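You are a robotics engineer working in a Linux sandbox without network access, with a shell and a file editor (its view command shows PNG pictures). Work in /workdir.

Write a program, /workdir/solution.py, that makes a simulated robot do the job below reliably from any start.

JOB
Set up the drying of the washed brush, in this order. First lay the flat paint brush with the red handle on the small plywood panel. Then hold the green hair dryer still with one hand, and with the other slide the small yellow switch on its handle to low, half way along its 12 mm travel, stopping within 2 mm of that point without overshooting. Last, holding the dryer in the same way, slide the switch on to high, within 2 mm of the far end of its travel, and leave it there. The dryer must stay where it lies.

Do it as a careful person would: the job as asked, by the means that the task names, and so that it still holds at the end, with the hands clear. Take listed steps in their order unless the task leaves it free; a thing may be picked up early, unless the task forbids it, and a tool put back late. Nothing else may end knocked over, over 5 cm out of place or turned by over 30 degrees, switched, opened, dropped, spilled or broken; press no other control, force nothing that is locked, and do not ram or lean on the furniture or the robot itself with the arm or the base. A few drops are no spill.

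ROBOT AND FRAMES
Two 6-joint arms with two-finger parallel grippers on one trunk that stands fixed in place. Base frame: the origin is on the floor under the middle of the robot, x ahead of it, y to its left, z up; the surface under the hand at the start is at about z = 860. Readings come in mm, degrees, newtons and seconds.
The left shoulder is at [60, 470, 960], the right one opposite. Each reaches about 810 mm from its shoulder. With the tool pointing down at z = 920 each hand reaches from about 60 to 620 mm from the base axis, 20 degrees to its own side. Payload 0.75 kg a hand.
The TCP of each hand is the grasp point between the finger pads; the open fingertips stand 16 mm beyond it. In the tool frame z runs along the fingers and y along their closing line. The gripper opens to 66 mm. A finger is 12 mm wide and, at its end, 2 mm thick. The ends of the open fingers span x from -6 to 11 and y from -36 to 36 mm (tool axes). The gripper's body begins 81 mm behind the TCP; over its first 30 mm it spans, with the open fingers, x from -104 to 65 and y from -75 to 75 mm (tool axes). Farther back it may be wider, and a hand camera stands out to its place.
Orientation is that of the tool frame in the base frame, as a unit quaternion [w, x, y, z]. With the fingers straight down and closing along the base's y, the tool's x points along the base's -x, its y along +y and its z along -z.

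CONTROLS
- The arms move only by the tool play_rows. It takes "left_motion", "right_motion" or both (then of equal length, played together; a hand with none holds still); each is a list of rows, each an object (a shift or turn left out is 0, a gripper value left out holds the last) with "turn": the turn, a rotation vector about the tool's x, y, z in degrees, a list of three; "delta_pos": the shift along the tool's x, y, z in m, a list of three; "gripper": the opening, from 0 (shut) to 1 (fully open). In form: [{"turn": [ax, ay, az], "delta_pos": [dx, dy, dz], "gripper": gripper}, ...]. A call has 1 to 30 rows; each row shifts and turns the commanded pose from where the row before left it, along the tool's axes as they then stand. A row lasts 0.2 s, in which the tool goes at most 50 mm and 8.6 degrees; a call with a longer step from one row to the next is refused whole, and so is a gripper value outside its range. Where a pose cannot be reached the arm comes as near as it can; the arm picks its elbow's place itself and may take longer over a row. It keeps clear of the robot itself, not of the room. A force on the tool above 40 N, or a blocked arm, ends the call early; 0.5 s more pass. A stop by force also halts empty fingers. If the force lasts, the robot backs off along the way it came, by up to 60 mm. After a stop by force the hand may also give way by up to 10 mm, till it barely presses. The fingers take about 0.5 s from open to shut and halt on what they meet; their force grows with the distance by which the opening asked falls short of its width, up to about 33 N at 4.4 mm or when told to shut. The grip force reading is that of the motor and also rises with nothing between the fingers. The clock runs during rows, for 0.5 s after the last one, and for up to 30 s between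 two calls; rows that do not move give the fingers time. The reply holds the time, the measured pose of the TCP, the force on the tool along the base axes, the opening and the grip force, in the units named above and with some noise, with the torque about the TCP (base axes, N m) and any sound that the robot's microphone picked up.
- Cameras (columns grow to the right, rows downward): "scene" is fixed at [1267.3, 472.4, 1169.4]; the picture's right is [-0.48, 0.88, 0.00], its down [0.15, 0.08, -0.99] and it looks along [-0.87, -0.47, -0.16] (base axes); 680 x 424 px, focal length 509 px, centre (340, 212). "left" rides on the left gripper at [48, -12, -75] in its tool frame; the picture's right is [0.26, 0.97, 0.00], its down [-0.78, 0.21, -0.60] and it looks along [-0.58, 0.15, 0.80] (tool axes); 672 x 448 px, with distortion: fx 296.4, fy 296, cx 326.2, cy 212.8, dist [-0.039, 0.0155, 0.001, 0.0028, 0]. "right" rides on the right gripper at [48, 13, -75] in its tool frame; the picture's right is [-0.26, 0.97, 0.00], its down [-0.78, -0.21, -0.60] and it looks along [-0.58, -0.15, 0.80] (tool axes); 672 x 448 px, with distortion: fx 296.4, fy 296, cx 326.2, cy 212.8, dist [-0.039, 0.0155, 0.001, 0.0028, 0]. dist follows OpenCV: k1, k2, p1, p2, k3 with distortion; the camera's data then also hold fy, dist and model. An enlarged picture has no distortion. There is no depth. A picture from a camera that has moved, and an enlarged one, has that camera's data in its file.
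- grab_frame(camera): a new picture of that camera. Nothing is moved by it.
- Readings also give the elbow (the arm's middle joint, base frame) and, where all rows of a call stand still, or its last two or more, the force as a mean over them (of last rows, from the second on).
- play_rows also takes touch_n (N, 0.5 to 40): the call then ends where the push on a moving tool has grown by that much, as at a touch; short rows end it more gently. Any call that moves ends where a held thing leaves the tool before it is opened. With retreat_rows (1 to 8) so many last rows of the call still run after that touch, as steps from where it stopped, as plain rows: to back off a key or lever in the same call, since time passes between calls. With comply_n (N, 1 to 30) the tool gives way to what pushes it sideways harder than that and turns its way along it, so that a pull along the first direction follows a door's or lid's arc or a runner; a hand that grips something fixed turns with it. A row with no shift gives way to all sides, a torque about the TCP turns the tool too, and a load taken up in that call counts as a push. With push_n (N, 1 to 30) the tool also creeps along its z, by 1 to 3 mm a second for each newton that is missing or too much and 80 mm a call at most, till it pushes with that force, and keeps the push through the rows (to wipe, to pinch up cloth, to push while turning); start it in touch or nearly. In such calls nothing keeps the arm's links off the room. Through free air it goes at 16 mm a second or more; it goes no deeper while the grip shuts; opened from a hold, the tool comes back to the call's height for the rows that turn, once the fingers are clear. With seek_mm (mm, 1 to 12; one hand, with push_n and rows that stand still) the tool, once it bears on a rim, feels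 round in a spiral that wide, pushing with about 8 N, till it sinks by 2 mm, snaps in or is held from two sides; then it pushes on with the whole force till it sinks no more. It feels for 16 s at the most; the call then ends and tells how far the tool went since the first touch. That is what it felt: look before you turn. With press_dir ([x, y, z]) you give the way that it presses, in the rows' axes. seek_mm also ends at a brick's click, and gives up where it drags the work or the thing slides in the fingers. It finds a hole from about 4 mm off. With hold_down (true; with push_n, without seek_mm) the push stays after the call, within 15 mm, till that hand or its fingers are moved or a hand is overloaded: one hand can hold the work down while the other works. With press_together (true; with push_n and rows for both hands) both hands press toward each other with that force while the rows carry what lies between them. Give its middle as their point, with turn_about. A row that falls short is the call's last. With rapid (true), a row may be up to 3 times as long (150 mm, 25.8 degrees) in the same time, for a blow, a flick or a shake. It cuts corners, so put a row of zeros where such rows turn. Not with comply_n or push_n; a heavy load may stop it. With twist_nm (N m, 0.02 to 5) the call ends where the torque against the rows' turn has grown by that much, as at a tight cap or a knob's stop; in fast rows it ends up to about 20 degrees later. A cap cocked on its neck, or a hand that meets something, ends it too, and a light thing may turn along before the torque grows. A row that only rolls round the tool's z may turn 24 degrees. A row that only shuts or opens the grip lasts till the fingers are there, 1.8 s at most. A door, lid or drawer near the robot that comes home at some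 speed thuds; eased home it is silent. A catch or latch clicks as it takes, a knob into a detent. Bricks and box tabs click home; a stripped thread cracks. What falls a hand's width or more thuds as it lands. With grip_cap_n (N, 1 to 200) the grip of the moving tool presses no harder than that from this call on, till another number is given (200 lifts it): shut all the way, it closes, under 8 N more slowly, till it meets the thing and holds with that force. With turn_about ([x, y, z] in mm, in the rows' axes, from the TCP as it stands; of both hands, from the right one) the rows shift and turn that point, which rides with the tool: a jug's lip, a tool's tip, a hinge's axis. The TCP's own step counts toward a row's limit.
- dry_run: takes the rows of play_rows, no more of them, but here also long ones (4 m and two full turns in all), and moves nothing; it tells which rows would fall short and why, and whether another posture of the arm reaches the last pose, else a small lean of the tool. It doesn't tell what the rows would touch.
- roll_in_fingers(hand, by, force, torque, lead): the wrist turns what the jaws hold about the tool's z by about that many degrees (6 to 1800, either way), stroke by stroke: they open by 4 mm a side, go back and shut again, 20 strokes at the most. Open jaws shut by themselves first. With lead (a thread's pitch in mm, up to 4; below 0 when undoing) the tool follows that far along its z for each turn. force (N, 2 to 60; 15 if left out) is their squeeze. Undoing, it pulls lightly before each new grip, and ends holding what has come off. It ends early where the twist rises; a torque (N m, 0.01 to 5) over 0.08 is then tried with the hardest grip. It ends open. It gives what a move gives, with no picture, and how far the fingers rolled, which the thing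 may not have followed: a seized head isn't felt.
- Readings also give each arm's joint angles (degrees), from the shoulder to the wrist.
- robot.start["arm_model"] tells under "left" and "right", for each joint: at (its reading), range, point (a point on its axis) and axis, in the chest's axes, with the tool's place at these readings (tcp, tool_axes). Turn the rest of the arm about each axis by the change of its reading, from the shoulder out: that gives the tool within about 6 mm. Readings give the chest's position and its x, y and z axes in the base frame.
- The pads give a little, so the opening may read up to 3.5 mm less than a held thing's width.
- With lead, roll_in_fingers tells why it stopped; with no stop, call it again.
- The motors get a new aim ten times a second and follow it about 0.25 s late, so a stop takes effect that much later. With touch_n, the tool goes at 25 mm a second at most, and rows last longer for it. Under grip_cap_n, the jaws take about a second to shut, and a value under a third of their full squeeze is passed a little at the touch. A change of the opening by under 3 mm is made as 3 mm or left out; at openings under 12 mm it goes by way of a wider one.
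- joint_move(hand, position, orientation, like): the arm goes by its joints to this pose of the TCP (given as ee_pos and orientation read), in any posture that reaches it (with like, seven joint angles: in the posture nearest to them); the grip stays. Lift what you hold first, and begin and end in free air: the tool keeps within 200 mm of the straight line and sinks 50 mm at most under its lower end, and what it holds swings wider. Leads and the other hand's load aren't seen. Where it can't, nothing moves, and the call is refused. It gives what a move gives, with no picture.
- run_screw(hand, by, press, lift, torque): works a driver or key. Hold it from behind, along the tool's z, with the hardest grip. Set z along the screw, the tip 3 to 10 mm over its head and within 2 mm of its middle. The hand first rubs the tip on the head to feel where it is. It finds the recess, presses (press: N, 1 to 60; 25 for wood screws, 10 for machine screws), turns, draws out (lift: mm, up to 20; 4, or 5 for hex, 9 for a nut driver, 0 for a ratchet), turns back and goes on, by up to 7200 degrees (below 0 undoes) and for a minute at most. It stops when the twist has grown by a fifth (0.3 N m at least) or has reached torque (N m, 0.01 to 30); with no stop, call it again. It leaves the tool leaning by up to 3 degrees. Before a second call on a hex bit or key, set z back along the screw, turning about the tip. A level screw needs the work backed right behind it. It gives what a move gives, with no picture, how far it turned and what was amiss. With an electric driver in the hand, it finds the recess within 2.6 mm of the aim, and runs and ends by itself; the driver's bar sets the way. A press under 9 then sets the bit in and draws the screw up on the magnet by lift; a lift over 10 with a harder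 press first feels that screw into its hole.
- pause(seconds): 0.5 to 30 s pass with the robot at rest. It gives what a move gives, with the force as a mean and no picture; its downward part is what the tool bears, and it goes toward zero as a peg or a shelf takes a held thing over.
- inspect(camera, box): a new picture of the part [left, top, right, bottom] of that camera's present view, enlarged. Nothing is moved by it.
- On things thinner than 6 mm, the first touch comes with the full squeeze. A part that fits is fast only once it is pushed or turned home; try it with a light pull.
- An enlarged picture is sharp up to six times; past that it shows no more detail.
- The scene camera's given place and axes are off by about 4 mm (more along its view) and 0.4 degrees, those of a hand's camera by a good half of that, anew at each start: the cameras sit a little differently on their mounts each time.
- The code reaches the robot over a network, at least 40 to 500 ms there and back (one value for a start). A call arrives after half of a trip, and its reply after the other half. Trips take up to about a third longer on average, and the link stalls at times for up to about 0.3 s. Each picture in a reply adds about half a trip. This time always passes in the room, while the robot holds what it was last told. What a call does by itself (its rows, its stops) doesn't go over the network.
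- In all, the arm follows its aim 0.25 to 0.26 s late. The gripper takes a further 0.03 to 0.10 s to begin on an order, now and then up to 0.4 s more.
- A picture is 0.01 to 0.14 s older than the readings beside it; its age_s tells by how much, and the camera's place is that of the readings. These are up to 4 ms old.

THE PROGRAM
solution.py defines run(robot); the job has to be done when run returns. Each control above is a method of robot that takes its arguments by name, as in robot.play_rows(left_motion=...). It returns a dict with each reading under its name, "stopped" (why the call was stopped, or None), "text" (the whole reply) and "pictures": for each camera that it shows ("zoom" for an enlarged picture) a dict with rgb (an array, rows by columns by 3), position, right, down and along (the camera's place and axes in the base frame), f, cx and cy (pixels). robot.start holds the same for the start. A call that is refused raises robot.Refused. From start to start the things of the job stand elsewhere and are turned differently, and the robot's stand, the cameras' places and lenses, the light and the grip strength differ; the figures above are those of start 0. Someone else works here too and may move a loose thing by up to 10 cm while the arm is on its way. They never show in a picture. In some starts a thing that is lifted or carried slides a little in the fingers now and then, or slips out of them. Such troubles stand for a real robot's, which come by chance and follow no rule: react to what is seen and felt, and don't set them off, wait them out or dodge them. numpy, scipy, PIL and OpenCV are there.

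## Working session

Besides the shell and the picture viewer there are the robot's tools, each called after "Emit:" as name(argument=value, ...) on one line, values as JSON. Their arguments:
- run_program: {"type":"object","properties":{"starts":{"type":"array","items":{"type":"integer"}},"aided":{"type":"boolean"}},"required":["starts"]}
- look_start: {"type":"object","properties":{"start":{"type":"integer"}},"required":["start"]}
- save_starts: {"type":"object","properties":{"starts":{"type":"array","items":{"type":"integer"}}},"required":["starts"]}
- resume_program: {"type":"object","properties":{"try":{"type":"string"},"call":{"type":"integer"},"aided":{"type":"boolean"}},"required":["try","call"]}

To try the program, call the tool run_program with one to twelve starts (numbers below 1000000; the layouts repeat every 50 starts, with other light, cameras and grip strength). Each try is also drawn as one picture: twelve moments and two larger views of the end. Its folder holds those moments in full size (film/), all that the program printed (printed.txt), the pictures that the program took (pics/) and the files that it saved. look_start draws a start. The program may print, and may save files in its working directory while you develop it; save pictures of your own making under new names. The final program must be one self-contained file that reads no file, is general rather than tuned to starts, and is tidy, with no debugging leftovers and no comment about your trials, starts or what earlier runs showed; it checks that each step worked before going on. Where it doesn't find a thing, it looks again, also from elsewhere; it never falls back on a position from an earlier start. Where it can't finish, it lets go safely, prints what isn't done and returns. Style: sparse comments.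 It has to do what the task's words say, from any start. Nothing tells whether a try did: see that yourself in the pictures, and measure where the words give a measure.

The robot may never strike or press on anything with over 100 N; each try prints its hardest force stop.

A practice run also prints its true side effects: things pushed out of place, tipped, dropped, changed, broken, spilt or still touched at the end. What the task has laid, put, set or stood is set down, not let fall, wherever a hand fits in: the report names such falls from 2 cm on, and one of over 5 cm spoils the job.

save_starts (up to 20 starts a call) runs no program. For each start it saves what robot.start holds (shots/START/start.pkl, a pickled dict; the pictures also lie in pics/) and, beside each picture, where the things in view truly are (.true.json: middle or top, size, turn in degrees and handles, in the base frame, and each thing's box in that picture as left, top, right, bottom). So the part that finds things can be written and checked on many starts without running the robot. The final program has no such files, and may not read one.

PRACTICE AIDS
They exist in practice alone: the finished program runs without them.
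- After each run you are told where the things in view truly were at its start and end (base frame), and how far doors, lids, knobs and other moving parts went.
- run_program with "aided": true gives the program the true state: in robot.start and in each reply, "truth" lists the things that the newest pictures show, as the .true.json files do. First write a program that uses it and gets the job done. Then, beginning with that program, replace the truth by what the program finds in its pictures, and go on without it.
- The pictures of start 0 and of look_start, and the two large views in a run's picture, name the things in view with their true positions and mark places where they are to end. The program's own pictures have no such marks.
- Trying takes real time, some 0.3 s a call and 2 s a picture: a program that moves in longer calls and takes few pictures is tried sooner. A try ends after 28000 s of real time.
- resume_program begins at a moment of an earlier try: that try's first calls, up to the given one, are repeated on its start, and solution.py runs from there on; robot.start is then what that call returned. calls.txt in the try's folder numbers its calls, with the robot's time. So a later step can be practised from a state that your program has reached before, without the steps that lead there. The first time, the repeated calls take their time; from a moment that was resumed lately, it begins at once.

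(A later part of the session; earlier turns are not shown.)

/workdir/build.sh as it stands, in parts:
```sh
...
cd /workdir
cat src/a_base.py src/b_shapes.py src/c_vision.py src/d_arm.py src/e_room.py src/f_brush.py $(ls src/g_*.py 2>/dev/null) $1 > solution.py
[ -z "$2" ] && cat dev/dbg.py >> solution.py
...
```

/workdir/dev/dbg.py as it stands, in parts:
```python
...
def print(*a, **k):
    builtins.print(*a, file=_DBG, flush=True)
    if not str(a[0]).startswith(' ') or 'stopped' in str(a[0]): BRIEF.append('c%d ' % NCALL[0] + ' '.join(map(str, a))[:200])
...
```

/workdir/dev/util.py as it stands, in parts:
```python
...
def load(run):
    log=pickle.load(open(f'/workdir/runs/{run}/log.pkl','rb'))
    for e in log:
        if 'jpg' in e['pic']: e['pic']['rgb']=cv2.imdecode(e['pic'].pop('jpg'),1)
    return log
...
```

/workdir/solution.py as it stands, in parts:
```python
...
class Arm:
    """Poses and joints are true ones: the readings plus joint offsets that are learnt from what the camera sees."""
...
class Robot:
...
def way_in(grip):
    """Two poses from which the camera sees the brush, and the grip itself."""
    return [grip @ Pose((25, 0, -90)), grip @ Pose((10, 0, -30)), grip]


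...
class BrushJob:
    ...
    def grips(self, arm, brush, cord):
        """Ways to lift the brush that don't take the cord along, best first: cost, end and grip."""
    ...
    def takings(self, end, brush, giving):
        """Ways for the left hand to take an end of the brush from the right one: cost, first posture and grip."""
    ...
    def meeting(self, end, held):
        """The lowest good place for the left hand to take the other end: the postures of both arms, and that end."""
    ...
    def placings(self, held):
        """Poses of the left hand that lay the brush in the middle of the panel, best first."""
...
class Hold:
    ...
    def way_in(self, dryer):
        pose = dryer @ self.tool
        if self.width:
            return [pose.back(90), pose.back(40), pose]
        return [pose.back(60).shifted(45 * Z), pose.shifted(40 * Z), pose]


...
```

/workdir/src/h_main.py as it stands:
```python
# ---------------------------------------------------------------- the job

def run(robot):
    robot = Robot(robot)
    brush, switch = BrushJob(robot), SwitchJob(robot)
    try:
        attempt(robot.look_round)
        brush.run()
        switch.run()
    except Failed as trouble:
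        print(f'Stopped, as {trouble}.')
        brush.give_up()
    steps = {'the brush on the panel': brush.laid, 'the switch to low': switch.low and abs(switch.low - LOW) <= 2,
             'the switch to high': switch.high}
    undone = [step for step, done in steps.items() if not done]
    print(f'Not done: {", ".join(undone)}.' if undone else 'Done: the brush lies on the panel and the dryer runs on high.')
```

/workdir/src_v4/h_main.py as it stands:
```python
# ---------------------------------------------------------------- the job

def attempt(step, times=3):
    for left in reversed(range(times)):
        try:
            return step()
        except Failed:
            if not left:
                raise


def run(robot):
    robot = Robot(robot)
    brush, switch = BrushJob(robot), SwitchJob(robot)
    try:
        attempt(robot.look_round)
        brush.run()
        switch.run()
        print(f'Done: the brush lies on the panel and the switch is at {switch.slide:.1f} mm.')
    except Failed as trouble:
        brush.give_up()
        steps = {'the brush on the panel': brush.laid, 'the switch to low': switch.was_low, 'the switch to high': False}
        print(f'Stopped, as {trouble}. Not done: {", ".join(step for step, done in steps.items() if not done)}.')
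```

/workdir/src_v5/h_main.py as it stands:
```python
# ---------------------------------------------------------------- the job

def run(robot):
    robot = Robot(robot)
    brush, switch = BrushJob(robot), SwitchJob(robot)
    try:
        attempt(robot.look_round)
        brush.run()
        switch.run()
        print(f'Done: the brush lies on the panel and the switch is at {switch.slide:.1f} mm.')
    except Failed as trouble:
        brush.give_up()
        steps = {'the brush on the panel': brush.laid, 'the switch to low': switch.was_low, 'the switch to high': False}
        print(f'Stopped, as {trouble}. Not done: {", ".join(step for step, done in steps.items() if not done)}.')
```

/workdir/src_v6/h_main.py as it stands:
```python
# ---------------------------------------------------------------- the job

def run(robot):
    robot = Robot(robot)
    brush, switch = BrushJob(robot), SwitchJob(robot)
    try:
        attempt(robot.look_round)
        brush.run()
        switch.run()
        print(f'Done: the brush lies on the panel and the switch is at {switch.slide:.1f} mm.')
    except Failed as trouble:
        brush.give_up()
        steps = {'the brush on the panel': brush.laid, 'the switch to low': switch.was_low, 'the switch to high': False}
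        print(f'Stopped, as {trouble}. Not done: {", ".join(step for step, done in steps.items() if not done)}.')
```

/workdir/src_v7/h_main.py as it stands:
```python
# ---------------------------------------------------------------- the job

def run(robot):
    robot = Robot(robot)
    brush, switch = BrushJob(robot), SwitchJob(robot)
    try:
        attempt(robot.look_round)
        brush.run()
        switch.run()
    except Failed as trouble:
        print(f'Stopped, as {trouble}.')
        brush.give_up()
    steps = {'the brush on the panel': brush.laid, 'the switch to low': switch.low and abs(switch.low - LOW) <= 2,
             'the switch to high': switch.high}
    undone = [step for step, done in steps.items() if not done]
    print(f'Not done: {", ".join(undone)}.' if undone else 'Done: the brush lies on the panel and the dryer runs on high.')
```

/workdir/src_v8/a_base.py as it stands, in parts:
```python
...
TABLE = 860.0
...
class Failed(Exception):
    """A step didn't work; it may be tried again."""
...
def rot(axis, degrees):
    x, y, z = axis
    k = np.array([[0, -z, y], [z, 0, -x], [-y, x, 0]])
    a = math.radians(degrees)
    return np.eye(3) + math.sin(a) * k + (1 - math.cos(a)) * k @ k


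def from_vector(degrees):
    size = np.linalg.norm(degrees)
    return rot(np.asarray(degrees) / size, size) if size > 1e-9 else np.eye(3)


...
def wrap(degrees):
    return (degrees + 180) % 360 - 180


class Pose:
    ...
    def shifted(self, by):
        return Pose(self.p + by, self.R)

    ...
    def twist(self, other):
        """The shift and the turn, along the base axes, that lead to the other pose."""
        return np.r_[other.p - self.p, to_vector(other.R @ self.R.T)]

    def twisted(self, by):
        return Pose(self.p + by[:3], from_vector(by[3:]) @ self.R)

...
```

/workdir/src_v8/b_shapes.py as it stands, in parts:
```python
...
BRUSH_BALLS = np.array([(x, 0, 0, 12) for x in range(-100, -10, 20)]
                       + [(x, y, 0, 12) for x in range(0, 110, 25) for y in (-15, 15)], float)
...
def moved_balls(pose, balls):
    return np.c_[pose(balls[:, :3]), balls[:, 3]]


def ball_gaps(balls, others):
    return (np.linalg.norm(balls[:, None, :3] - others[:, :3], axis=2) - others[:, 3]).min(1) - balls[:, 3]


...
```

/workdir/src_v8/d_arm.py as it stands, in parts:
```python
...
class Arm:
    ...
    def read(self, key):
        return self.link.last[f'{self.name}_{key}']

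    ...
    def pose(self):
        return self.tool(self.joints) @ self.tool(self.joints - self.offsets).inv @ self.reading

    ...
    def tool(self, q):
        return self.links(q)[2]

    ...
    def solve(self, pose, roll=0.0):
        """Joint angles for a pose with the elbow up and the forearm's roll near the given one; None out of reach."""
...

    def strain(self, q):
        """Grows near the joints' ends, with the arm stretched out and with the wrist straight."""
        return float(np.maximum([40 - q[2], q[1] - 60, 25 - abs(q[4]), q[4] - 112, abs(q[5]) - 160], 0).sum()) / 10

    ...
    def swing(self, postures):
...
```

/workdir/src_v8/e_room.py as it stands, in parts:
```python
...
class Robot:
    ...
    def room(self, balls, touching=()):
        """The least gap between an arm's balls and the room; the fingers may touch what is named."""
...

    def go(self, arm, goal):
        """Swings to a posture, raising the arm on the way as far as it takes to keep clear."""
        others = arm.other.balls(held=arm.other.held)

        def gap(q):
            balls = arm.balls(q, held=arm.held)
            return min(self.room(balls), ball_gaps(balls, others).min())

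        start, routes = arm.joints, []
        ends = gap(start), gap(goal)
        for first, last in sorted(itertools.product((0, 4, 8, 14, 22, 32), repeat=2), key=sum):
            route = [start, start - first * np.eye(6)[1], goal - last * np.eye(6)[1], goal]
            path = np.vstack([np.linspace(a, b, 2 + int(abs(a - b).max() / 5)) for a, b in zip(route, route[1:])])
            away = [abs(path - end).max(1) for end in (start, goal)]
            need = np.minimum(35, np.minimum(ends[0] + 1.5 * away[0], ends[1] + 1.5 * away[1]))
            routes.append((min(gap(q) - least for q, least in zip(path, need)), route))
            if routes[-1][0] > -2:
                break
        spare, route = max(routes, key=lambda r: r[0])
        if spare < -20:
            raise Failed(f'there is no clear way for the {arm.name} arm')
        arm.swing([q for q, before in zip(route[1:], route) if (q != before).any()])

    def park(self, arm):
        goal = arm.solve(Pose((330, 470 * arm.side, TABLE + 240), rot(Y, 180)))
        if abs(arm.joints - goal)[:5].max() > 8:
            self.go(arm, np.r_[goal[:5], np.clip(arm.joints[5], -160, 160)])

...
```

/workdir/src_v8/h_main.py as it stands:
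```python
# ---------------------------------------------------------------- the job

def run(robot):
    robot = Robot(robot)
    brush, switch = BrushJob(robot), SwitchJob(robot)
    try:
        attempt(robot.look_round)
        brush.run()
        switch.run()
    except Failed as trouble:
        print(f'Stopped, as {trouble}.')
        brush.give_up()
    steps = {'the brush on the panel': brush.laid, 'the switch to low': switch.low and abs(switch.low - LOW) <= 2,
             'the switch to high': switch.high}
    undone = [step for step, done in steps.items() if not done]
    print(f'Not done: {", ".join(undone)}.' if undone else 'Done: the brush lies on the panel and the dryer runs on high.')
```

```bash
cd /workdir; python3 - <<'E'
import re
p='src/e_room.py'; s=open(p).read()
old=s[s.index('    def go(self, arm, goal):'):s.index('    def park(self, arm):')]
new='''    def go(self, arm, goal):
        """Moves to a posture by the lowest route that keeps clear."""
        others = arm.other.balls(held=arm.other.held)

        def gap(q):
            balls = arm.balls(q, held=arm.held)
            return min(self.room(balls), ball_gaps(balls, others).min())

        start, routes = arm.joints, []
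        ends = gap(start), gap(goal)
        for between in arm.routes(goal):
            route = [start, *between, goal]
            path = np.vstack([np.linspace(a, b, 2 + int(abs(a - b).max() / 5)) for a, b in zip(route, route[1:])])
            away = [abs(path - end).max(1) for end in (start, goal)]
            need = np.minimum(35, np.minimum(ends[0] + 1.5 * away[0], ends[1] + 1.5 * away[1]))
            routes.append((min(gap(q) - least for q, least in zip(path, need)), route))
            if routes[-1][0] > -2:
                break
        spare, route = max(routes, key=lambda r: r[0])
        if spare < -20:
            raise Failed(f'there is no clear way for the {arm.name} arm')
        arm.swing([q for q, before in zip(route[1:], route) if abs(q - before).max() > 0.01])

'''
s=s.replace(old,new); open(p,'w').write(s)
p='src/d_arm.py'; s=open(p).read()
new='''    def routes(self, goal):
        """Postures on the way to a goal, low ones first: the brush is carried level, or else the shoulder raises the arm."""
        start, shoulder = self.joints, np.eye(6)[1]
        if self.held:
            a, b = (self.tool(q) @ self.held for q in (start, goal))
            short = wrap(b.yaw - a.yaw)
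            for height, turn in itertools.product(range(40, 200, 12), (short, short - math.copysign(360, short))):
                whole = a.twist(Pose(b.p, rot(Z, -turn) @ b.R))
                line = [a.twisted(k * whole).twisted(k * turn * np.eye(6)[5]) for k in np.linspace(0, 1, 13)]
                postures = self.postures([pose.shifted(max(0, TABLE + height - pose.p[2]) * Z) @ self.held.inv for pose in line])
                if postures and abs(np.r_[postures[0] - start, postures[-1] - goal]).max() < 45:
                    yield postures
        for first, last in sorted(itertools.product((0, 4, 8, 14, 22, 32), repeat=2), key=sum):
            yield [start - first * shoulder, goal - last * shoulder]

    def strain(self, q):'''
s=s.replace('    def strain(self, q):',new); open(p,'w').write(s)
E
python3 - <<'E'
import re,glob
# collect (start, goal) of carries from earlier logs
for f in sorted(glob.glob('/workdir/runs/03[5-7]*/dbg.txt'))[:6]:
    t=[l for l in open(f) if l.startswith(' go') or l.startswith(' take c')]
    print(f); print(''.join(l[:150].rstrip()+'\n' for l in t[6:16]))
E
```

```text
/workdir/runs/035_start132/dbg.txt
 go c11-12 0.0s right [  41.9   19.6   62.3    2.7   68.2 -155.3] miss [-0.9  3.3  7.7] w 66.0
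 go c14-15 0.0s right [  25.6   20.8   41.4    2.2  102.9 -157.5] miss [ 0.6 -2.6  3.8] w 66.0
 go c16-17 0.0s right [ 48.8  17.9  87.4 -26.5  69.5 -99.3] miss [-1.6  1.1 17.1] w 66.0
 go c69-70 0.0s right [  -0.   -16.6   99.8    0.    96.8 -114.8] miss [-3.3 -0.3  3.5] w 35.1
 go c72-73 0.0s right [  44.6   28.9   38.7    3.6   82.5 -156.7] miss [-0.4 -0.3  7.8] w 66.0
 go c74-75 0.0s right [  23.7    5.2   71.     4.8   74.1 -159.5] miss [-4.  -4.8 14.5] w 66.0
 go c76-77 0.0s right [  45.2   21.5   79.3  -15.2   69.5 -124.7] miss [-1.2  1.4 -0.6] w 66.0
 take c96-97 0.0s (None, 'right handle in hand [-75.9   1.2  -5.2]', 'true', array([-77.6,  13.1,  -5.2]))
 go c98-100 0.4s right [ 55.1  41.3  55.8  11.2  68.5 142.1] miss [0.1 2.4 8.9] w 30.0
 go c105-106 0.0s left [ -35.3    4.9   96.3  -19.4   66.9 -119.5] miss [ 2.7 -4.3 -1. ] w 66.0

/workdir/runs/035_start14/dbg.txt
 go c11-12 0.0s right [ 53.4  23.8  49.4  -1.3  91.9 124.8] miss [ 0.6  3.2 -1.5] w 66.0
 go c14-15 0.0s right [ 13.5  17.6  44.9  -0.8 102.5 152.9] miss [-4.7 -1.1 14.3] w 66.0
 go c16-17 0.0s right [  7.   19.7  85.4  22.9  66.2 110.1] miss [ 0.4 -0.4 -1.6] w 66.0
 go c61-62 0.0s right [ -0.  -16.5  99.8   0.   96.7  98.7] miss [-1.3  2.7  3.2] w 44.0
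 go c64-65 0.0s right [  9.8  13.2  51.5  -0.9 100.3 153. ] miss [ 1.9  4.7 -1.2] w 66.0
 go c66-67 0.0s right [ 22.9  43.1  44.3 -17.6 109.4 -49.1] miss [ 1.2  0.7 -1. ] w 66.0
 take c98-99 0.0s (None, 'right handle in hand [-76.8   2.   -3.7]', 'true', array([27.3, 67.1, -3.6]))
 go c100-102 0.4s right [ 44.8  32.9  66.4  19.9  64.6 128.9] miss [ 0.3  0.2 -1.7] w 30.0
 go c102-103 0.0s left [ -37.8   19.3   70.3  -17.7   77.1 -125.8] miss [ 3.2 -4.8 -2.6] w 66.0
 take c116-117 0.0s (None, 'left ferrule in hand [35.1 -0.  -9.4]', 'true', array([ -3.4,  18. , -13.6]))

/workdir/runs/035_start182/dbg.txt
 go c12-14 0.1s right [ 48.8  18.1  87.4 -26.6  69.1 -99.2] miss [-1.5 -0.1 -5.6] w 66.0
 go c50-51 0.0s right [  -0.   -16.5   99.7    0.    96.8 -116.5] miss [-4.6  0.4  4.3] w 35.3
 go c53-54 0.0s right [  23.2    4.    73.     4.9   73.4 -159.6] miss [ 1.6  3.6 -0.7] w 66.0
 go c55-56 0.0s right [  46.3   20.7   81.   -16.9   69.3 -120.5] miss [-2.4 -0.4 -8.2] w 66.0
 take c77-78 0.0s (None, 'right handle in hand [-76.7  -0.1  -5. ]', 'true', array([-77.8,  13.8,  -5. ]))
 go c79-81 0.4s right [ 55.1  41.4  55.3  10.7  68.8 142.2] miss [-1.2  2.3 -1.9] w 30.0
 go c81-82 0.0s left [ -35.3    4.9   96.3  -19.4   66.9 -119.5] miss [ 2.9 -2.4 -3.2] w 66.0
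 take c92-93 0.0s (None, 'left ferrule in hand [34.6  0.4 -9.4]', 'true', array([ 3.3, 30.3, -9.1]))
 go c96-97 0.0s right [ -0.  -16.5  99.7   0.   96.8 142.8] miss [-4.8 -0.4  2.9] w 66.0
 go c97-99 0.4s left [-27.9  28.5  75.9  21.3  82.3  69.7] miss [ 3.1  2.6 -0.3] w 49.9

/workdir/runs/035_start3/dbg.txt
 go c12-13 0.0s right [  6.7   3.9  66.    0.  110.1   3.4] miss [-3.4 -1.5 10.4] w 66.0
 go c14-15 0.0s right [   7.8    8.5   99.9  -16.1   52.8 -140. ] miss [-1.3  0.6 -6.1] w 66.0
 go c63-64 0.0s right [   0.   -16.6   99.8    0.    96.8 -138.2] miss [-1.3 -0.4  4.8] w 64.4
 go c66-67 0.0s right [ -10.5    5.1   64.5    2.5   95.6 -159. ] miss [ 0.9  1.3 -2.6] w 64.4
 go c68-69 0.0s right [  14.   -11.8  124.6  -20.    49.4 -131.7] miss [-2.2  2.   3.1] w 64.4
 take c89-90 0.0s (None, 'right handle in hand [-76.5   0.7  -4.5]', 'true', array([-65.7,  34.3,  -4.8]))
 go c91-93 0.5s right [ 45.1  36.2  63.7  23.9  70.7 108.8] miss [-1.6  2.4 -0.5] w 30.4
 go c93-94 0.0s left [ -47.3    6.5   91.3   -9.4   62.1 -154.3] miss [ 0.6 -4.4 -2.3] w 66.0
 take c105-106 0.0s (None, 'left ferrule in hand [ 35.1   1.  -10. ]', 'true', array([ -7.9,  28. , -16. ]))
 go c109-110 0.0s right [  0.  -16.6  99.8   0.   96.8 111. ] miss [-3.   1.5 -0. ] w 66.0

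/workdir/runs/035_start37/dbg.txt
 go c11-12 0.0s right [ 53.5  28.5  40.2  -1.3  96.3 124.5] miss [ 3.6  1.5 -4. ] w 66.0
 go c14-15 0.0s right [ 29.1  -6.3  81.1  -2.   75.2 153.9] miss [-2.5 -1.4  6.5] w 66.0
 go c16-17 0.0s right [ 26.3  39.5  48.4  -3.8 109.5  -8.2] miss [ 1.3 -0.9 -0.4] w 66.0
 go c51-52 0.0s right [  0.  -16.5  99.7   0.   96.8  20. ] miss [-1.  -1.2  1.5] w 64.0
 go c54-55 0.0s right [ 37.3  16.1  49.5  -3.1  99.7 101.1] miss [ 4.5  1.7 -1.1] w 64.0
 go c56-58 0.1s right [  32.8    4.8  105.7  -15.9   46.2 -143.3] miss [ 0.8 -2.6  8.1] w 64.0
 take c79-80 0.0s (None, 'right ferrule in hand [35.6  2.6 -3.7]', 'true', array([-34.1,   2.8,  -1.5]))
 go c81-83 0.5s right [ 52.1  32.6  66.9  16.8  61.6 136.3] miss [ 0.9 -0.5 -1.6] w 50.0
 go c83-84 0.0s left [ -37.6    6.3   88.6  -18.2   72.1 -124. ] miss [ 2.5 -1.  -1.9] w 66.0
 take c94-95 0.0s (None, 'left handle in hand [-74.    0.1  -7.8]', 'true', array([  0.6,  78.3, -13.4]))

/workdir/runs/035_start57/dbg.txt
 go c12-13 0.0s left [   0.   -16.6   99.8    0.    96.7 -122.9] miss [-2.5  0.8  5. ] w 66.0
 go c13-14 0.0s right [52.5 23.6 51.9 -1.8 89.6 96.9] miss [ 0.9  2.9 -1.3] w 66.0
 go c16-17 0.0s right [ 30.5   2.1  67.5  -2.7  95.5 129.9] miss [-5.2 -3.6  6.5] w 66.0
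 go c18-19 0.0s right [ -1.8 -15.6 128.5  23.9  52.5 119.3] miss [-0.8 -1.8  4.2] w 66.0
 go c55-56 0.0s right [  0.  -16.6  99.8   0.   96.7  85.5] miss [-1.1  1.3  5.2] w 42.5
 go c58-59 0.0s right [ 18.6 -11.3  82.7  -3.4  94.  132.4] miss [3.  3.8 0.2] w 65.5
 go c60-61 0.0s right [-25.6 -18.3 131.   27.6  61.4  95.7] miss [-1.2 -0.9  3.2] w 65.5
 take c82-83 0.0s (None, 'right handle in hand [-77.    0.8  -3.9]', 'true', array([-62.3, -58.8,  -7.2]))
 go c86-87 0.0s right [  0.  -16.6  99.8   0.   96.7 107.4] miss [-3.3  0.5  6.6] w 65.9
 go c88-89 0.0s right [ 22.3  -8.1  79.4  -3.2  94.  131.7] miss [1.8 2.1 0. ] w 65.9
```

```bash
cd /workdir; ls shots | wc -l; ls shots | head -50 | tr '\n' ' '; ls shots/1 shots/1/pics; python3 -c "
import json,glob
print(json.load(open(glob.glob('shots/1/pics/*scene.true.json')[0])))" | cut -c1-900; ls dev
```

```text
20
0 1 10 11 12 13 14 15 16 17 18 19 2 3 4 5 6 7 8 9 shots/1:
pics
start.pkl

shots/1/pics:
000_left.json
000_left.png
000_left.true.json
000_right.json
000_right.png
000_right.true.json
000_scene.json
000_scene.png
000_scene.true.json
{'time_s': 0.0, 'things': [{'name': 'paint brush', 'centre': [519.0, -402.0, 868.0], 'size': [220.0, 51.0, 17.0], 'yaw': -50.0, 'tilt': 0, 'foot_top_z': [860.0, 877.0], 'handles': [[478.0, -353.0, 868.0]], 'box': [84, 248, 199, 276]}, {'name': 'plywood painting panel', 'centre': [455.0, 216.0, 869.0], 'size': [250.0, 200.0, 18.0], 'yaw': -165.0, 'tilt': 0, 'foot_top_z': [860.0, 878.0], 'box': [389, 254, 521, 330]}, {'name': 'hair dryer', 'centre': [549.0, -189.0, 892.0], 'size': [170.0, 212.0, 80.0], 'yaw': -90.0, 'tilt': 8, 'foot_top_z': [837.0, 946.0], 'box': [154, 245, 257, 301]}, {'name': 'hair dryer switch', 'centre': [534.0, -231.0, 911.0], 'handles': [[533.0, -231.0, 914.0]],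 'moves': 'slides', 'axis': [0.99, -0.01, 0.14], 'now': -0.0, 'shut_open': [0.0, 12.0], 'box': [206, 251, 214, 256]}, {'name': 'spray can cap', 'centre': [685.0, 450.0, 1034.0], 'size': [64.0, 62.0, 42.0], 'ya
cord1.py
cordset.pkl
cordset.py
core0.py
dbg.py
e1.py
e2.py
e3.py
e4.py
e5.py
m1.py
m2.py
m3.py
mont.py
replay.py
rests.py
shape.py
showlog.py
solution_028.py
solution_032.py
steps.py
util.py
```

```bash
cd /workdir; ./build.sh src/h_main.py nodbg; cat > dev/carry.py <<'E'
import sys, pickle, glob, time
sys.path.insert(0,'/workdir')
import solution as S
from solution import *
np.set_printoptions(precision=0, suppress=True, linewidth=200)
def true_poses(T):
    out={}
    b=T['paint brush']; out['brush']=Pose(b['centre'],rot(Z,b['yaw']))
    b=T['plywood painting panel']; out['panel']=Pose(np.add(b['centre'],[0,0,9]),rot(Z,b['yaw']))
    b=T['hair dryer']; rock=0 if b['tilt']<=8 else math.sqrt(b['tilt']**2-7.8**2)
    R=rot(Z,b['yaw'])@rot(X,7.7)@rot(Y,-rock); out['dryer']=Pose(np.array(b['centre'])+R@[41.6,-13,16],R)
    return out
import json
L={}
for n in range(20):
    L[n]=true_poses({t['name']:t for t in json.load(open(f'shots/{n}/pics/000_scene.true.json'))['things']})
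for d in sorted(glob.glob('runs/03[3-7]_start*')):
    n=int(d.split('start')[1])%50
    if n not in L:
        try: L[n]=true_poses(pickle.load(open(d+'/log.pkl','rb'))[0]['truth'])
        except Exception as e: pass
class Fake: start=pickle.load(open('shots/0/start.pkl','rb'))
Arm.joints=property(lambda s:s.q); Arm.pose=property(lambda s:s.tool(s.q)); Arm.width=property(lambda s:30)
Arm.calibrate=lambda s,p:None
def swing(s,qs):
    route=[s.q]+list(qs); path=np.vstack([np.linspace(a,b,12) for a,b in zip(route,route[1:])]); s.q=route[-1]
    if s.held:
        B=[s.tool(q)@s.held for q in path]
        P=np.array([b.p for b in B]); tilt=max(math.degrees(math.acos(min(1,b.R[2,2]))) for b in B)
        print(' | %s n%2d z %3.0f..%3.0f..%3.0f xmin %3.0f tilt %2.0f j5 %3.0f'%(s.name[0],len(qs),P[0,2]-860,P[:,2].max()-860,P[-1,2]-860,P[:,0].min(),tilt,abs(path[:,4]).min()),end='')
Arm.swing=swing
r=Robot(Fake)
for n,T in sorted(L.items()):
    print('%2d'%n,end='')
    for a in (r.left,r.right): a.q=np.array([0,-16.6,99.8,0,96.7,0]); a.held=None
    r.brush.pose,r.panel.pose,r.dryer.pose=T['brush'],T['panel'],T['dryer']
    J=BrushJob(r); ok=False; t=time.process_time()
    for arm in (r.left,r.right) if r.brush.pose.p[1]>-120 else (r.right,):
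        for _,end,grip in J.grips(arm,r.brush.pose,np.array([1000j]))[:25]:
            if J.placings(grip.inv) if arm is r.left else J.meeting(end,grip.inv): ok=True; break
        if ok: break
    if not ok: print('no grip'); continue
    arm.q=arm.postures(way_in(r.brush.pose@grip)+[(r.brush.pose@grip).shifted(38*Z)])[-1]; arm.held=grip.inv
    try:
        if arm is r.right:
            giving,taking,end=J.meeting(end,arm.held); r.go(arm,giving); seen=arm.pose@arm.held
            grip=min(J.takings(end,seen,giving),key=lambda o:o[0])[2]
            r.left.q=r.left.postures(way_in(seen@grip))[-1]; r.left.held=grip.inv; arm.held=None; arm.q=np.array([0,-16.6,99.8,0,96.7,0])
        r.go(r.left,J.placings(r.left.held)[0][2])
    except Failed as e: print(e,end='')
    print('  %.1fs'%(time.process_time()-t))
E
python3 dev/carry.py
```

```text
1509 solution.py
 0 | r n14 z  46..136.. 65 xmin 370 tilt  0 j5  47 | l n14 z  65.. 88.. 71 xmin 370 tilt  0 j5  46  0.3s
 1 | r n 3 z  46..333.. 50 xmin 373 tilt 48 j5  61 | l n 3 z  50..315.. 71 xmin 381 tilt 66 j5  48  0.9s
 2 | r n 3 z  46..349.. 50 xmin 325 tilt 67 j5  34 | l n14 z  50..100.. 71 xmin 370 tilt  0 j5  44  0.7s
 3 | r n 3 z  46..279.. 80 xmin 395 tilt 65 j5  40 | l n14 z  80.. 88.. 71 xmin 420 tilt  0 j5  47  0.9s
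 4 | r n14 z  46..136.. 80 xmin 420 tilt  0 j5  49 | l n14 z  80.. 88.. 71 xmin 420 tilt  0 j5  43  0.3s
 5 | r n14 z  46..112.. 50 xmin 370 tilt  0 j5  65 | l n14 z  50.. 88.. 71 xmin 370 tilt  0 j5  53  0.2s
 6 | r n 3 z  46..264.. 50 xmin 335 tilt 57 j5  50 | l n 3 z  50..353.. 71 xmin 331 tilt 51 j5  55  1.1s
 7 | r n14 z  46..124.. 80 xmin 370 tilt  0 j5  40 | l n14 z  80.. 88.. 71 xmin 370 tilt  0 j5  68  0.3s
 8 | r n12 z  46.. 50.. 50 xmin 370 tilt  0 j5  57 | l n14 z  50..100.. 71 xmin 370 tilt  0 j5  55  0.2s
 9 | r n14 z  46..100.. 50 xmin 370 tilt  0 j5  38 | l n14 z  50.. 88.. 71 xmin 370 tilt  0 j5  33  0.3s
10 | r n14 z  46.. 76.. 50 xmin 370 tilt  0 j5  40 | l n14 z  50..100.. 71 xmin 370 tilt  0 j5  55  0.3s
11 | r n14 z  46..124..110 xmin 370 tilt  0 j5  71 | l n14 z 110..124.. 71 xmin 370 tilt  0 j5  60  0.5s
12 | r n14 z  46..136.. 65 xmin 370 tilt  0 j5  33 | l n14 z  65.. 88.. 71 xmin 370 tilt  0 j5  50  0.3s
13 | r n14 z  46..137.. 80 xmin 420 tilt  0 j5  61 | l n14 z  80.. 88.. 71 xmin 404 tilt  0 j5  48  0.4s
14 | r n 3 z  46..217.. 80 xmin 418 tilt 35 j5  72 | l n 3 z  80..264.. 71 xmin 380 tilt 47 j5  51  0.6s
15 | r n14 z  46..136.. 50 xmin 370 tilt  0 j5  44 | l n 3 z  50..172.. 71 xmin 347 tilt 28 j5  64  0.4s
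16 | r n14 z  46..125.. 80 xmin 420 tilt  0 j5  70 | l n14 z  80.. 88.. 71 xmin 420 tilt  0 j5  49  0.4s
17 | r n14 z  46.. 88.. 80 xmin 368 tilt  0 j5  69 | l n14 z  80..100.. 71 xmin 370 tilt  0 j5  52  0.3s
18 | r n 3 z  46..340.. 80 xmin 341 tilt 63 j5  41 | l n14 z  80.. 88.. 71 xmin 420 tilt  1 j5  45  0.7s
19 | r n14 z  46..125.. 80 xmin 420 tilt  0 j5  46 | l n14 z  80.. 88.. 71 xmin 410 tilt  0 j5  44  0.4s
21 | r n14 z  46..137.. 80 xmin 420 tilt  0 j5  72 | l n 3 z  80..264.. 71 xmin 379 tilt 49 j5  45  0.7s
22 | r n14 z  46..100.. 50 xmin 370 tilt  0 j5  43 | l n 3 z  50..100.. 71 xmin 370 tilt  4 j5  66  0.4s
24 | r n 3 z  46..449.. 80 xmin 366 tilt 68 j5  50 | l n14 z  80.. 88.. 71 xmin 420 tilt  0 j5  44  0.8s
27 | r n14 z  46..124.. 95 xmin 370 tilt  0 j5  74 | l n 3 z  95..232.. 71 xmin 354 tilt 59 j5  39  0.7s
30 | r n 3 z  46..248.. 80 xmin 403 tilt 29 j5  72 | l n14 z  80.. 88.. 71 xmin 420 tilt  0 j5  58  0.5s
31 | r n 3 z  46..317.. 80 xmin 352 tilt 61 j5  46 | l n14 z  80.. 88.. 71 xmin 420 tilt  0 j5  62  0.8s
32 | r n 3 z  46..226.. 50 xmin 317 tilt 55 j5  58 | l n14 z  50.. 88.. 71 xmin 370 tilt  0 j5  51  1.1s
33 | r n 3 z  46..204.. 50 xmin 408 tilt 28 j5  59 | l n 3 z  50..301.. 71 xmin 399 tilt 58 j5  43  0.9s
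34 | r n14 z  46..136.. 80 xmin 411 tilt  0 j5  72 | l n14 z  80.. 88.. 71 xmin 420 tilt  0 j5  71  0.4s
37 | r n14 z  46..136.. 80 xmin 370 tilt  0 j5  35 | l n14 z  80.. 88.. 71 xmin 370 tilt  0 j5  56  0.3s
38 | r n 3 z  46..355.. 50 xmin 334 tilt 59 j5  43 | l n 3 z  50..229.. 71 xmin 341 tilt 33 j5  66  0.7s
```

```bash
cd /workdir; cat > /tmp/why.py <<'E'
src=open('dev/carry.py').read()
src=src.replace("r=Robot(Fake)","""
_routes=Arm.routes
def routes(self,goal):
    if self.held:
        start=self.joints; print('\\n    ',self.name,start,goal)
        a, b = (self.tool(q) @ self.held for q in (start, goal)); short=wrap(b.yaw-a.yaw)
        for turn in (short, short - math.copysign(360, short)):
            whole = a.twist(Pose(b.p, rot(Z, -turn) @ b.R))
            line = [a.twisted(k * whole).twisted(k * turn * np.eye(6)[5]) for k in np.linspace(0, 1, 7)]
            print('       ',round(turn),[ (lambda q: None if q is None else ' '.join('%d'%v for v in q[2:]))(self.solve(p.shifted(max(0,TABLE+90-p.p[2])*Z)@self.held.inv)) for p in line])
    return _routes(self,goal)
Arm.routes=routes
L={k:v for k,v in L.items() if k in (1,2,3,6,14,15,18,21,22,24,27,30,33,38)}
r=Robot(Fake)""")
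exec(src)
E
python3 /tmp/why.py
```

```text
 1
     right [ 30.  15. 103. -28.  61. -87.] [31. 30. 78. 26. 69. 92.]
        160 ['98 -26 67 -90', '111 -25 55 -109', '119 -17 44 -138', '120 0 40 -179', '113 17 45 140', '98 24 57 112', '73 25 75 94']
        -200 ['98 -26 67 -90', '63 -21 94 -61', None, None, None, '28 23 108 68', '73 25 75 94']
 | r n 3 z  46..333.. 50 xmin 373 tilt 48 j5  61
     left [ -52.   34.   72.  -11.   48. -156.] [-48.  11. 104.  31.  55. 101.]
        85 ['67 -10 54 -157', '80 -2 47 -174', '89 7 44 165', '95 16 45 146', '99 22 48 129', '101 27 53 114', '101 29 58 103']
        -275 ['67 -10 54 -157', '42 -27 84 -103', None, None, None, '57 25 96 66', '101 29 58 103']
 | l n 3 z  50..315.. 71 xmin 381 tilt 66 j5  48  0.9s
 2
     right [  19.   -4.  128.  -19.   34. -141.] [ 44.  20.  95.  23.  50. 121.]
        96 ['123 -15 43 -145', '125 -9 40 -160', '125 -1 39 -176', '121 6 40 166', '115 13 43 150', '105 18 48 136', '90 21 56 124']
        -264 ['123 -15 43 -145', '95 -26 73 -80', '40 -18 110 -47', None, None, '55 24 91 77', '90 21 56 124']
 | r n 3 z  46..349.. 50 xmin 325 tilt 67 j5  34
     left [ -48.   26.   84.  -18.   55. -130.] [ -13.    1.  116.  -13.   44. -147.]
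        52 ['79 -16 61 -132', '90 -15 56 -135', '99 -15 52 -138', '105 -14 50 -141', '110 -13 48 -143', '112 -13 47 -145', '114 -12 47 -148']
        -308 ['79 -16 61 -132', '49 -21 93 -78', None, None, '71 20 88 65', '106 20 56 117', '114 -12 47 -148']
 | l n14 z  50..100.. 71 xmin 370 tilt  0 j5  44  0.7s
 3
     right [  18.   -2.  126.  -26.   40. -120.] [ 45.  33.  67.  20.  63. 129.]
        114 ['121 -22 48 -125', '124 -17 44 -139', '123 -10 41 -156', '117 -1 40 -176', '108 8 43 162', '91 15 50 143', '65 19 64 129']
        -246 ['121 -22 48 -125', '88 -24 79 -72', None, None, None, None, '65 19 64 129']
 | r n 3 z  46..279.. 80 xmin 395 tilt 65 j5  40
     left [ -39.   23.   82.  -19.   62. -122.] [ -20.   -1.  118.  -19.   47. -131.]
        32 ['81 -19 63 -122', '89 -18 59 -123', '96 -18 56 -125', '102 -18 54 -127', '107 -18 52 -129', '112 -17 51 -131', '115 -17 50 -132']
        -328 ['81 -19 63 -122', '43 -20 99 -71', None, None, '78 21 83 72', '111 18 51 129', '115 -17 50 -132']
 | l n14 z  80.. 88.. 71 xmin 420 tilt  0 j5  47  0.8s
 6
     right [ 30.   9. 111. -29.  58. -85.] [ 44.  20.  95.  23.  50. 121.]
        140 ['107 -27 65 -89', '116 -26 57 -102', '121 -23 49 -121', '122 -14 42 -147', '119 0 40 -179', '108 13 44 148', '90 21 56 124']
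        -220 ['107 -27 65 -89', '71 -20 93 -55', None, None, None, '66 25 84 81', '90 21 56 124']
 | r n 3 z  46..264.. 50 xmin 335 tilt 57 j5  50
     left [ -48.   26.   84.  -18.   55. -130.] [-35.  10. 104.  24.  60. 100.]
        124 ['79 -16 61 -132', '93 -10 51 -152', '102 -1 47 -176', '107 8 47 158', '108 16 50 135', '106 21 56 116', '102 23 63 101']
        -236 ['79 -16 61 -132', '61 -22 84 -87', '22 -17 116 -53', None, '34 10 115 29', '73 19 88 62', '102 23 63 101']
 | l n 3 z  50..353.. 71 xmin 331 tilt 51 j5  55  0.9s
14
     right [ 24.  43.  54. -13.  96. -47.] [ 56.  43.  47.   5.  72. 165.]
        179 ['46 -13 103 -48', '62 -16 92 -63', '72 -17 83 -79', '78 -18 73 -100', '79 -14 65 -127', '71 -5 63 -160', '45 4 74 165']
        -181 ['46 -13 103 -48', None, None, None, '16 18 107 87', '50 15 80 120', '45 4 74 165']
 | r n 3 z  46..217.. 80 xmin 418 tilt 35 j5  72
     left [-31.  24.  81. -23.  72. -94.] [-46.  11. 102.  18.  51. 131.]
        104 ['79 -22 73 -94', '89 -21 64 -110', '97 -18 55 -128', '102 -11 49 -151', '104 0 46 -177', '103 9 48 155', '100 17 54 131']
        -256 ['79 -22 73 -94', '44 -19 102 -60', None, None, '37 17 108 54', '77 22 78 86', '100 17 54 131']
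 | l n 3 z  80..264.. 71 xmin 380 tilt 47 j5  51  0.6s
15
     right [  5.  14. 105.  23.  44. 126.] [ 60.  41.  59.   5.  56. 169.]
        25 ['100 20 51 130', '102 17 48 137', '100 14 47 145', '95 11 47 153', '87 8 49 160', '73 6 54 165', '53 4 62 169']
        -335 ['100 20 51 130', '98 -22 53 -123', '46 -23 100 -68', None, None, None, '53 4 62 169']
 | r n14 z  46..136.. 50 xmin 370 tilt  0 j5  44
     left [-29.  17.  98. -24.  64. -88.] [-32.  29.  75.  19.  88.  59.]
        -163 ['94 -23 69 -90', '72 -20 88 -64', '45 -14 107 -41', None, None, '44 13 109 37', '72 19 90 59']
        197 ['94 -23 69 -90', '114 -20 54 -119', '124 -5 44 -165', '123 15 47 140', '112 23 60 102', '95 22 74 78', '72 19 90 59']
 | l n 3 z  50..172.. 71 xmin 347 tilt 28 j5  64  0.4s
18
     right [  46.    2.  120.  -25.   41. -122.] [ 55.  37.  60.   7.  59. 162.]
        65 ['115 -21 48 -126', '111 -18 46 -136', '106 -14 45 -147', '99 -8 45 -160', '89 -2 47 -173', '77 2 52 173', '58 7 60 162']
        -295 ['115 -21 48 -126', '68 -24 86 -75', None, None, None, None, '58 7 60 162']
 | r n 3 z  46..340.. 80 xmin 341 tilt 63 j5  41
     left [-31.  24.  81. -23.  72. -94.] [-32.  -7. 125.  17.  45. 135.]
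        112 ['79 -22 73 -94', '94 -22 62 -108', '106 -19 54 -125', '114 -13 47 -146', '120 -3 44 -171', '122 7 44 161', '122 16 48 136']
        -248 ['79 -22 73 -94', '54 -18 98 -58', '29 -8 119 -23', '42 6 113 16', '73 17 93 50', '102 23 69 84', '122 16 48 136']
 | l n14 z  80.. 88.. 71 xmin 420 tilt  1 j5  45  0.7s
21
     right [ 2. 37. 65.  9. 94. 31.] [ 56.  43.  47.   5.  72. 165.]
        -81 ['58 9 101 31', '67 13 93 50', '73 17 85 70', '76 18 77 91', '75 16 71 114', '66 11 68 139', '45 4 74 165']
        279 ['58 9 101 31', '25 1 118 5', None, None, '51 -17 87 -92', '65 -12 69 -137', '45 4 74 165']
 | r n14 z  46..137.. 80 xmin 420 tilt  0 j5  72
     left [-31.  24.  81. -23.  72. -94.] [-43.   7. 109.  12.  45. 150.]
        90 ['79 -22 73 -94', '89 -21 65 -107', '96 -19 57 -122', '102 -14 51 -140', '105 -7 47 -162', '107 2 46 174', '106 11 48 151']
        -270 ['79 -22 73 -94', '42 -18 104 -59', None, None, '51 18 99 59', '87 22 70 95', '106 11 48 151']
 | l n 3 z  80..264.. 71 xmin 379 tilt 49 j5  45  0.7s
22
     right [ -5.   7. 115.  29.  60.  80.] [ 53.  21.  93.  11.  43. 156.]
        -10 ['110 27 67 83', '113 27 61 94', '113 26 56 106', '111 23 51 119', '106 19 48 133', '99 14 47 146', '88 9 49 157']
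        350 ['110 27 67 83', '80 19 92 48', '50 5 112 12', '42 -12 113 -30', '68 -23 89 -69', '91 -22 57 -118', '88 9 49 157']
 | r n14 z  46..100.. 50 xmin 370 tilt  0 j5  43
     left [ -41.   29.   78.  -22.   66. -103.] [ -5.  13.  99. -24.  69. -82.]
        16 ['73 -21 72 -105', '81 -22 70 -102', '87 -22 69 -98', '92 -23 69 -94', '95 -23 69 -90', '96 -23 70 -87', '96 -23 72 -83']
        -344 ['73 -21 72 -105', None, None, None, '96 23 68 93', '122 -3 44 -171', '96 -23 72 -83']
 | l n 3 z  50..100.. 71 xmin 370 tilt  4 j5  66  0.4s
24
     right [ 26.   4. 118. -30.  50. -98.] [ 55.  37.  60.   7.  59. 162.]
        109 ['113 -26 57 -102', '115 -25 54 -110', '114 -23 50 -121', '109 -18 47 -136', '99 -10 46 -155', '84 -1 49 -177', '58 7 60 162']
        -251 ['113 -26 57 -102', '70 -21 92 -60', None, None, None, '44 24 84 105', '58 7 60 162']
 | r n 3 z  46..449.. 80 xmin 366 tilt 68 j5  50
     left [-31.  24.  81. -23.  72. -94.] [ -26.   -1.  118.  -13.   44. -146.]
        59 ['79 -22 73 -94', '88 -22 67 -101', '95 -22 62 -108', '102 -20 57 -116', '107 -19 53 -125', '112 -16 50 -136', '115 -12 47 -147']
        -301 ['79 -22 73 -94', '41 -17 106 -54', None, '37 12 112 36', '81 21 81 74', '109 19 53 125', '115 -12 47 -147']
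 | l n14 z  80.. 88.. 71 xmin 420 tilt  0 j5  44  0.8s
27
     right [ 6. 45. 48.  1. 96.  7.] [ 57.  30.  66.   2.  74. 167.]
        -109 ['39 1 104 7', '52 5 98 30', '63 8 90 53', '73 9 82 78', '78 9 75 105', '77 7 71 135', '66 2 74 166']
        251 ['39 1 104 7', '45 -3 102 -18', '55 -6 95 -43', '68 -9 85 -71', '78 -9 76 -104', '81 -5 69 -146', '66 2 74 166']
 | r n14 z  46..124.. 95 xmin 370 tilt  0 j5  74
     left [-38.  21.  84. -29.  68. -98.] [-34.  -3. 122.  24.  39. 130.]
        110 ['84 -28 68 -98', '99 -28 56 -110', '109 -24 46 -125', '116 -16 39 -147', '120 -2 36 -174', '121 11 37 156', '120 22 42 132']
        -250 ['84 -28 68 -98', '51 -25 100 -64', None, None, '59 21 102 49', '96 29 71 80', '120 22 42 132']
 | l n 3 z  95..232.. 71 xmin 354 tilt 59 j5  39  0.7s
30
     right [ 26.  29.  78. -12.  87. -39.] [ 56.  43.  47.   5.  72. 165.]
        -177 ['73 -11 93 -40', '42 -3 110 -11', None, None, '43 17 94 85', '55 15 77 121', '45 4 74 165']
        183 ['73 -11 93 -40', '77 -15 88 -55', '81 -17 81 -72', '83 -18 73 -94', '83 -15 65 -123', '74 -6 62 -158', '45 4 74 165']
 | r n 3 z  46..248.. 80 xmin 403 tilt 29 j5  72
     left [-31.  24.  81. -23.  72. -94.] [ -24.   15.   97.  -22.   58. -113.]
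        29 ['79 -22 73 -94', '82 -22 71 -97', '85 -22 69 -100', '88 -22 67 -103', '90 -22 64 -107', '92 -21 62 -110', '94 -21 61 -114']
        -331 ['79 -22 73 -94', '25 -17 114 -52', None, '27 17 114 50', '81 22 74 92', '104 7 47 161', '94 -21 61 -114']
 | l n14 z  80.. 88.. 71 xmin 420 tilt  0 j5  58  0.4s
33
     right [ 20.  37.  66.  -7. 101. -16.] [ 45.  34.  70.  20.  59. 127.]
        -126 ['60 -7 108 -17', '42 2 116 6', '34 12 117 31', '41 20 107 54', '54 24 92 75', '63 24 77 99', '65 19 64 129']
        234 ['60 -7 108 -17', '65 -14 101 -37', '76 -21 90 -58', '90 -26 73 -83', '100 -23 54 -120', '96 0 45 -178', '65 19 64 129']
 | r n 3 z  46..204.. 50 xmin 408 tilt 28 j5  59
     left [ -39.   25.   85.  -20.   57. -120.] [-24.  -2. 120.  12.  43. 151.]
        88 ['81 -19 63 -122', '93 -16 55 -133', '102 -12 50 -146', '109 -7 46 -161', '114 -1 44 -177', '116 5 44 167', '117 11 46 152']
        -272 ['81 -19 63 -122', '54 -21 92 -76', None, None, '60 16 98 50', '96 23 69 89', '117 11 46 152']
 | l n 3 z  50..301.. 71 xmin 399 tilt 58 j5  43  1.0s
38
     right [  23.   22.   92.  -27.   59. -100.] [ 53.  21.  93.  11.  43. 156.]
        114 ['87 -25 65 -103', '97 -24 57 -113', '103 -21 51 -126', '105 -16 46 -142', '104 -8 44 -161', '98 0 44 178', '88 9 49 157']
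        -246 ['87 -25 65 -103', '54 -22 97 -64', None, None, '36 21 107 62', '75 25 72 98', '88 9 49 157']
 | r n 3 z  46..355.. 50 xmin 334 tilt 59 j5  43
     left [ -41.   29.   78.  -22.   66. -103.] [-40.  29.  74.  19.  88.  60.]
        -172 ['73 -21 72 -105', '47 -21 95 -77', None, None, None, '28 13 116 38', '71 19 90 60']
        188 ['73 -21 72 -105', '99 -16 53 -134', '111 0 45 -178', '112 16 50 134', '103 23 62 101', '89 22 76 78', '71 19 90 60']
 | l n 3 z  50..229.. 71 xmin 341 tilt 33 j5  66  0.7s
```

```bash
cd /workdir; python3 - <<'E'
p='src/d_arm.py'; s=open(p).read()
old=s[s.index('    def routes(self, goal):'):s.index('    def strain(self, q):')]
new='''    def routes(self, goal):
        """Postures on the way to a goal, low ones first: a load goes along a straight line, or else the shoulder lifts."""
        start, shoulder = self.joints, np.eye(6)[1]
        if self.held:
            a, b = self.tool(start), self.tool(goal)
            short = wrap((b @ self.held).yaw - (a @ self.held).yaw)
            turns = short, short - math.copysign(360, short)
            for height, upright, turn in itertools.product(range(36, 200, 12), (0, 0.6, 1), turns):
                postures = self.postures([self.carrying(a, b, share, turn, upright, height) for share in np.linspace(0, 1, 13)])
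                if postures and abs(np.r_[postures[0] - start, postures[-1] - goal]).max() < 45:
                    yield postures
        for first, last in sorted(itertools.product((0, 4, 8, 14, 22, 32), repeat=2), key=sum):
            yield [start - first * shoulder, goal - last * shoulder]

    def carrying(self, a, b, share, turn, upright, height):
        """The tool part way from a to b: turned about the vertical, more upright in the middle, its load above a height."""
        pose = a.twisted(share * a.twist(Pose(b.p, rot(Z, -turn) @ b.R)))
        R = rot(Z, share * turn) @ pose.R
        pose = Pose(pose.p, from_vector(upright * math.sin(math.pi * share) * np.degrees(np.cross(Z, R[:, 2]))) @ R)
        return pose.shifted(max(0, TABLE + height - moved_balls(pose @ self.held, BRUSH_BALLS)[:, 2].min()) * Z)

'''
s=s.replace(old,new); open(p,'w').write(s)
E
./build.sh src/h_main.py nodbg; python3 dev/carry.py
```

```text
1515 solution.py
 0 | r n14 z  46..145.. 65 xmin 370 tilt 15 j5  47 | l n14 z  65.. 84.. 71 xmin 370 tilt  0 j5  46  0.6s
 1 | r n13 z  46.. 73.. 50 xmin 372 tilt 15 j5  61 | l n14 z  50..112.. 71 xmin 363 tilt 16 j5  48  0.5s
 2 | r n13 z  46.. 89.. 50 xmin 307 tilt 24 j5  34 | l n14 z  50.. 96.. 71 xmin 370 tilt  0 j5  44  0.5s
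 3 | r n14 z  46..109.. 80 xmin 338 tilt 15 j5  40 | l n14 z  80.. 84.. 71 xmin 420 tilt  0 j5  47  0.8s
 4 | r n14 z  46..145.. 80 xmin 420 tilt 15 j5  49 | l n14 z  80.. 84.. 71 xmin 420 tilt  0 j5  43  0.7s
 5 | r n14 z  46..102.. 50 xmin 370 tilt 11 j5  65 | l n14 z  50.. 84.. 71 xmin 370 tilt  0 j5  53  0.5s
 6 | r n13 z  46.. 73.. 50 xmin 311 tilt 15 j5  50 | l n14 z  50..106.. 71 xmin 349 tilt 13 j5  55  1.7s
 7 | r n14 z  46..132.. 80 xmin 370 tilt  0 j5  40 | l n14 z  80.. 84.. 71 xmin 370 tilt  0 j5  68  0.7s
 8 | r n12 z  46.. 50.. 50 xmin 365 tilt  0 j5  57 | l n14 z  50.. 96.. 71 xmin 370 tilt  0 j5  55  0.4s
 9 | r n14 z  46.. 96.. 50 xmin 370 tilt  0 j5  38 | l n14 z  50.. 84.. 71 xmin 370 tilt  0 j5  33  0.6s
10 | r n14 z  46.. 97.. 50 xmin 370 tilt 15 j5  40 | l n14 z  50..121.. 71 xmin 370 tilt 21 j5  55  0.5s
11 | r n13 z  46..138..110 xmin 354 tilt 18 j5  71 | l n14 z 110..120.. 71 xmin 370 tilt  0 j5  60  1.0s
12 | r n14 z  46..145.. 65 xmin 370 tilt 15 j5  33 | l n14 z  65.. 84.. 71 xmin 370 tilt  0 j5  50  0.7s
13 | r n14 z  46..132.. 80 xmin 420 tilt  0 j5  61 | l n14 z  80.. 84.. 71 xmin 404 tilt  0 j5  48  0.8s
14 | r n14 z  46..126.. 80 xmin 388 tilt 18 j5  72 | l n14 z  80.. 84.. 71 xmin 382 tilt  0 j5  51  0.9s
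15 | r n14 z  46..145.. 50 xmin 370 tilt 15 j5  44 | l n14 z  50.. 84.. 71 xmin 344 tilt  0 j5  64  0.7s
16 | r n14 z  46..121.. 80 xmin 420 tilt  0 j5  69 | l n14 z  80.. 84.. 71 xmin 420 tilt  0 j5  49  0.7s
17 | r n13 z  46.. 97.. 80 xmin 368 tilt 15 j5  69 | l n14 z  80..108.. 71 xmin 370 tilt  0 j5  52  0.6s
18 | r n14 z  46..109.. 80 xmin 300 tilt 15 j5  41 | l n14 z  80.. 84.. 71 xmin 372 tilt  1 j5  45  0.8s
19 | r n14 z  46..133.. 80 xmin 420 tilt 15 j5  46 | l n14 z  80.. 84.. 71 xmin 410 tilt  0 j5  44  0.8s
21 | r n14 z  46..132.. 80 xmin 420 tilt  0 j5  72 | l n14 z  80.. 84.. 71 xmin 380 tilt  1 j5  45  0.9s
22 | r n14 z  46.. 96.. 50 xmin 370 tilt  0 j5  43 | l n 3 z  50..100.. 71 xmin 370 tilt  4 j5  66  1.0s
24 | r n14 z  46..137.. 80 xmin 331 tilt 24 j5  50 | l n14 z  80..106.. 71 xmin 420 tilt 13 j5  44  0.8s
27 | r n14 z  46..130.. 95 xmin 370 tilt  6 j5  74 | l n14 z  95..108.. 71 xmin 345 tilt  1 j5  39  1.0s
30 | r n14 z  46..114.. 80 xmin 359 tilt 18 j5  72 | l n14 z  80.. 84.. 71 xmin 420 tilt  0 j5  58  0.6s
31 | r n14 z  46..109.. 80 xmin 327 tilt 15 j5  46 | l n14 z  80.. 84.. 71 xmin 420 tilt  0 j5  62  0.6s
32 | r n13 z  46.. 73.. 50 xmin 299 tilt 15 j5  58 | l n14 z  50.. 84.. 71 xmin 368 tilt  0 j5  51  1.4s
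33 | r n14 z  46..113.. 50 xmin 384 tilt 24 j5  59 | l n 3 z  50..301.. 71 xmin 399 tilt 58 j5  43  1.9s
34 | r n14 z  46..126.. 80 xmin 391 tilt 11 j5  72 | l n14 z  80.. 84.. 71 xmin 420 tilt  0 j5  71  0.7s
37 | r n14 z  46..145.. 80 xmin 370 tilt 15 j5  35 | l n14 z  80.. 84.. 71 xmin 368 tilt  0 j5  56  0.7s
38 | r n14 z  46..125.. 50 xmin 367 tilt 24 j5  43 | l n14 z  50.. 84.. 71 xmin 334 tilt  0 j5  66  0.8s
```

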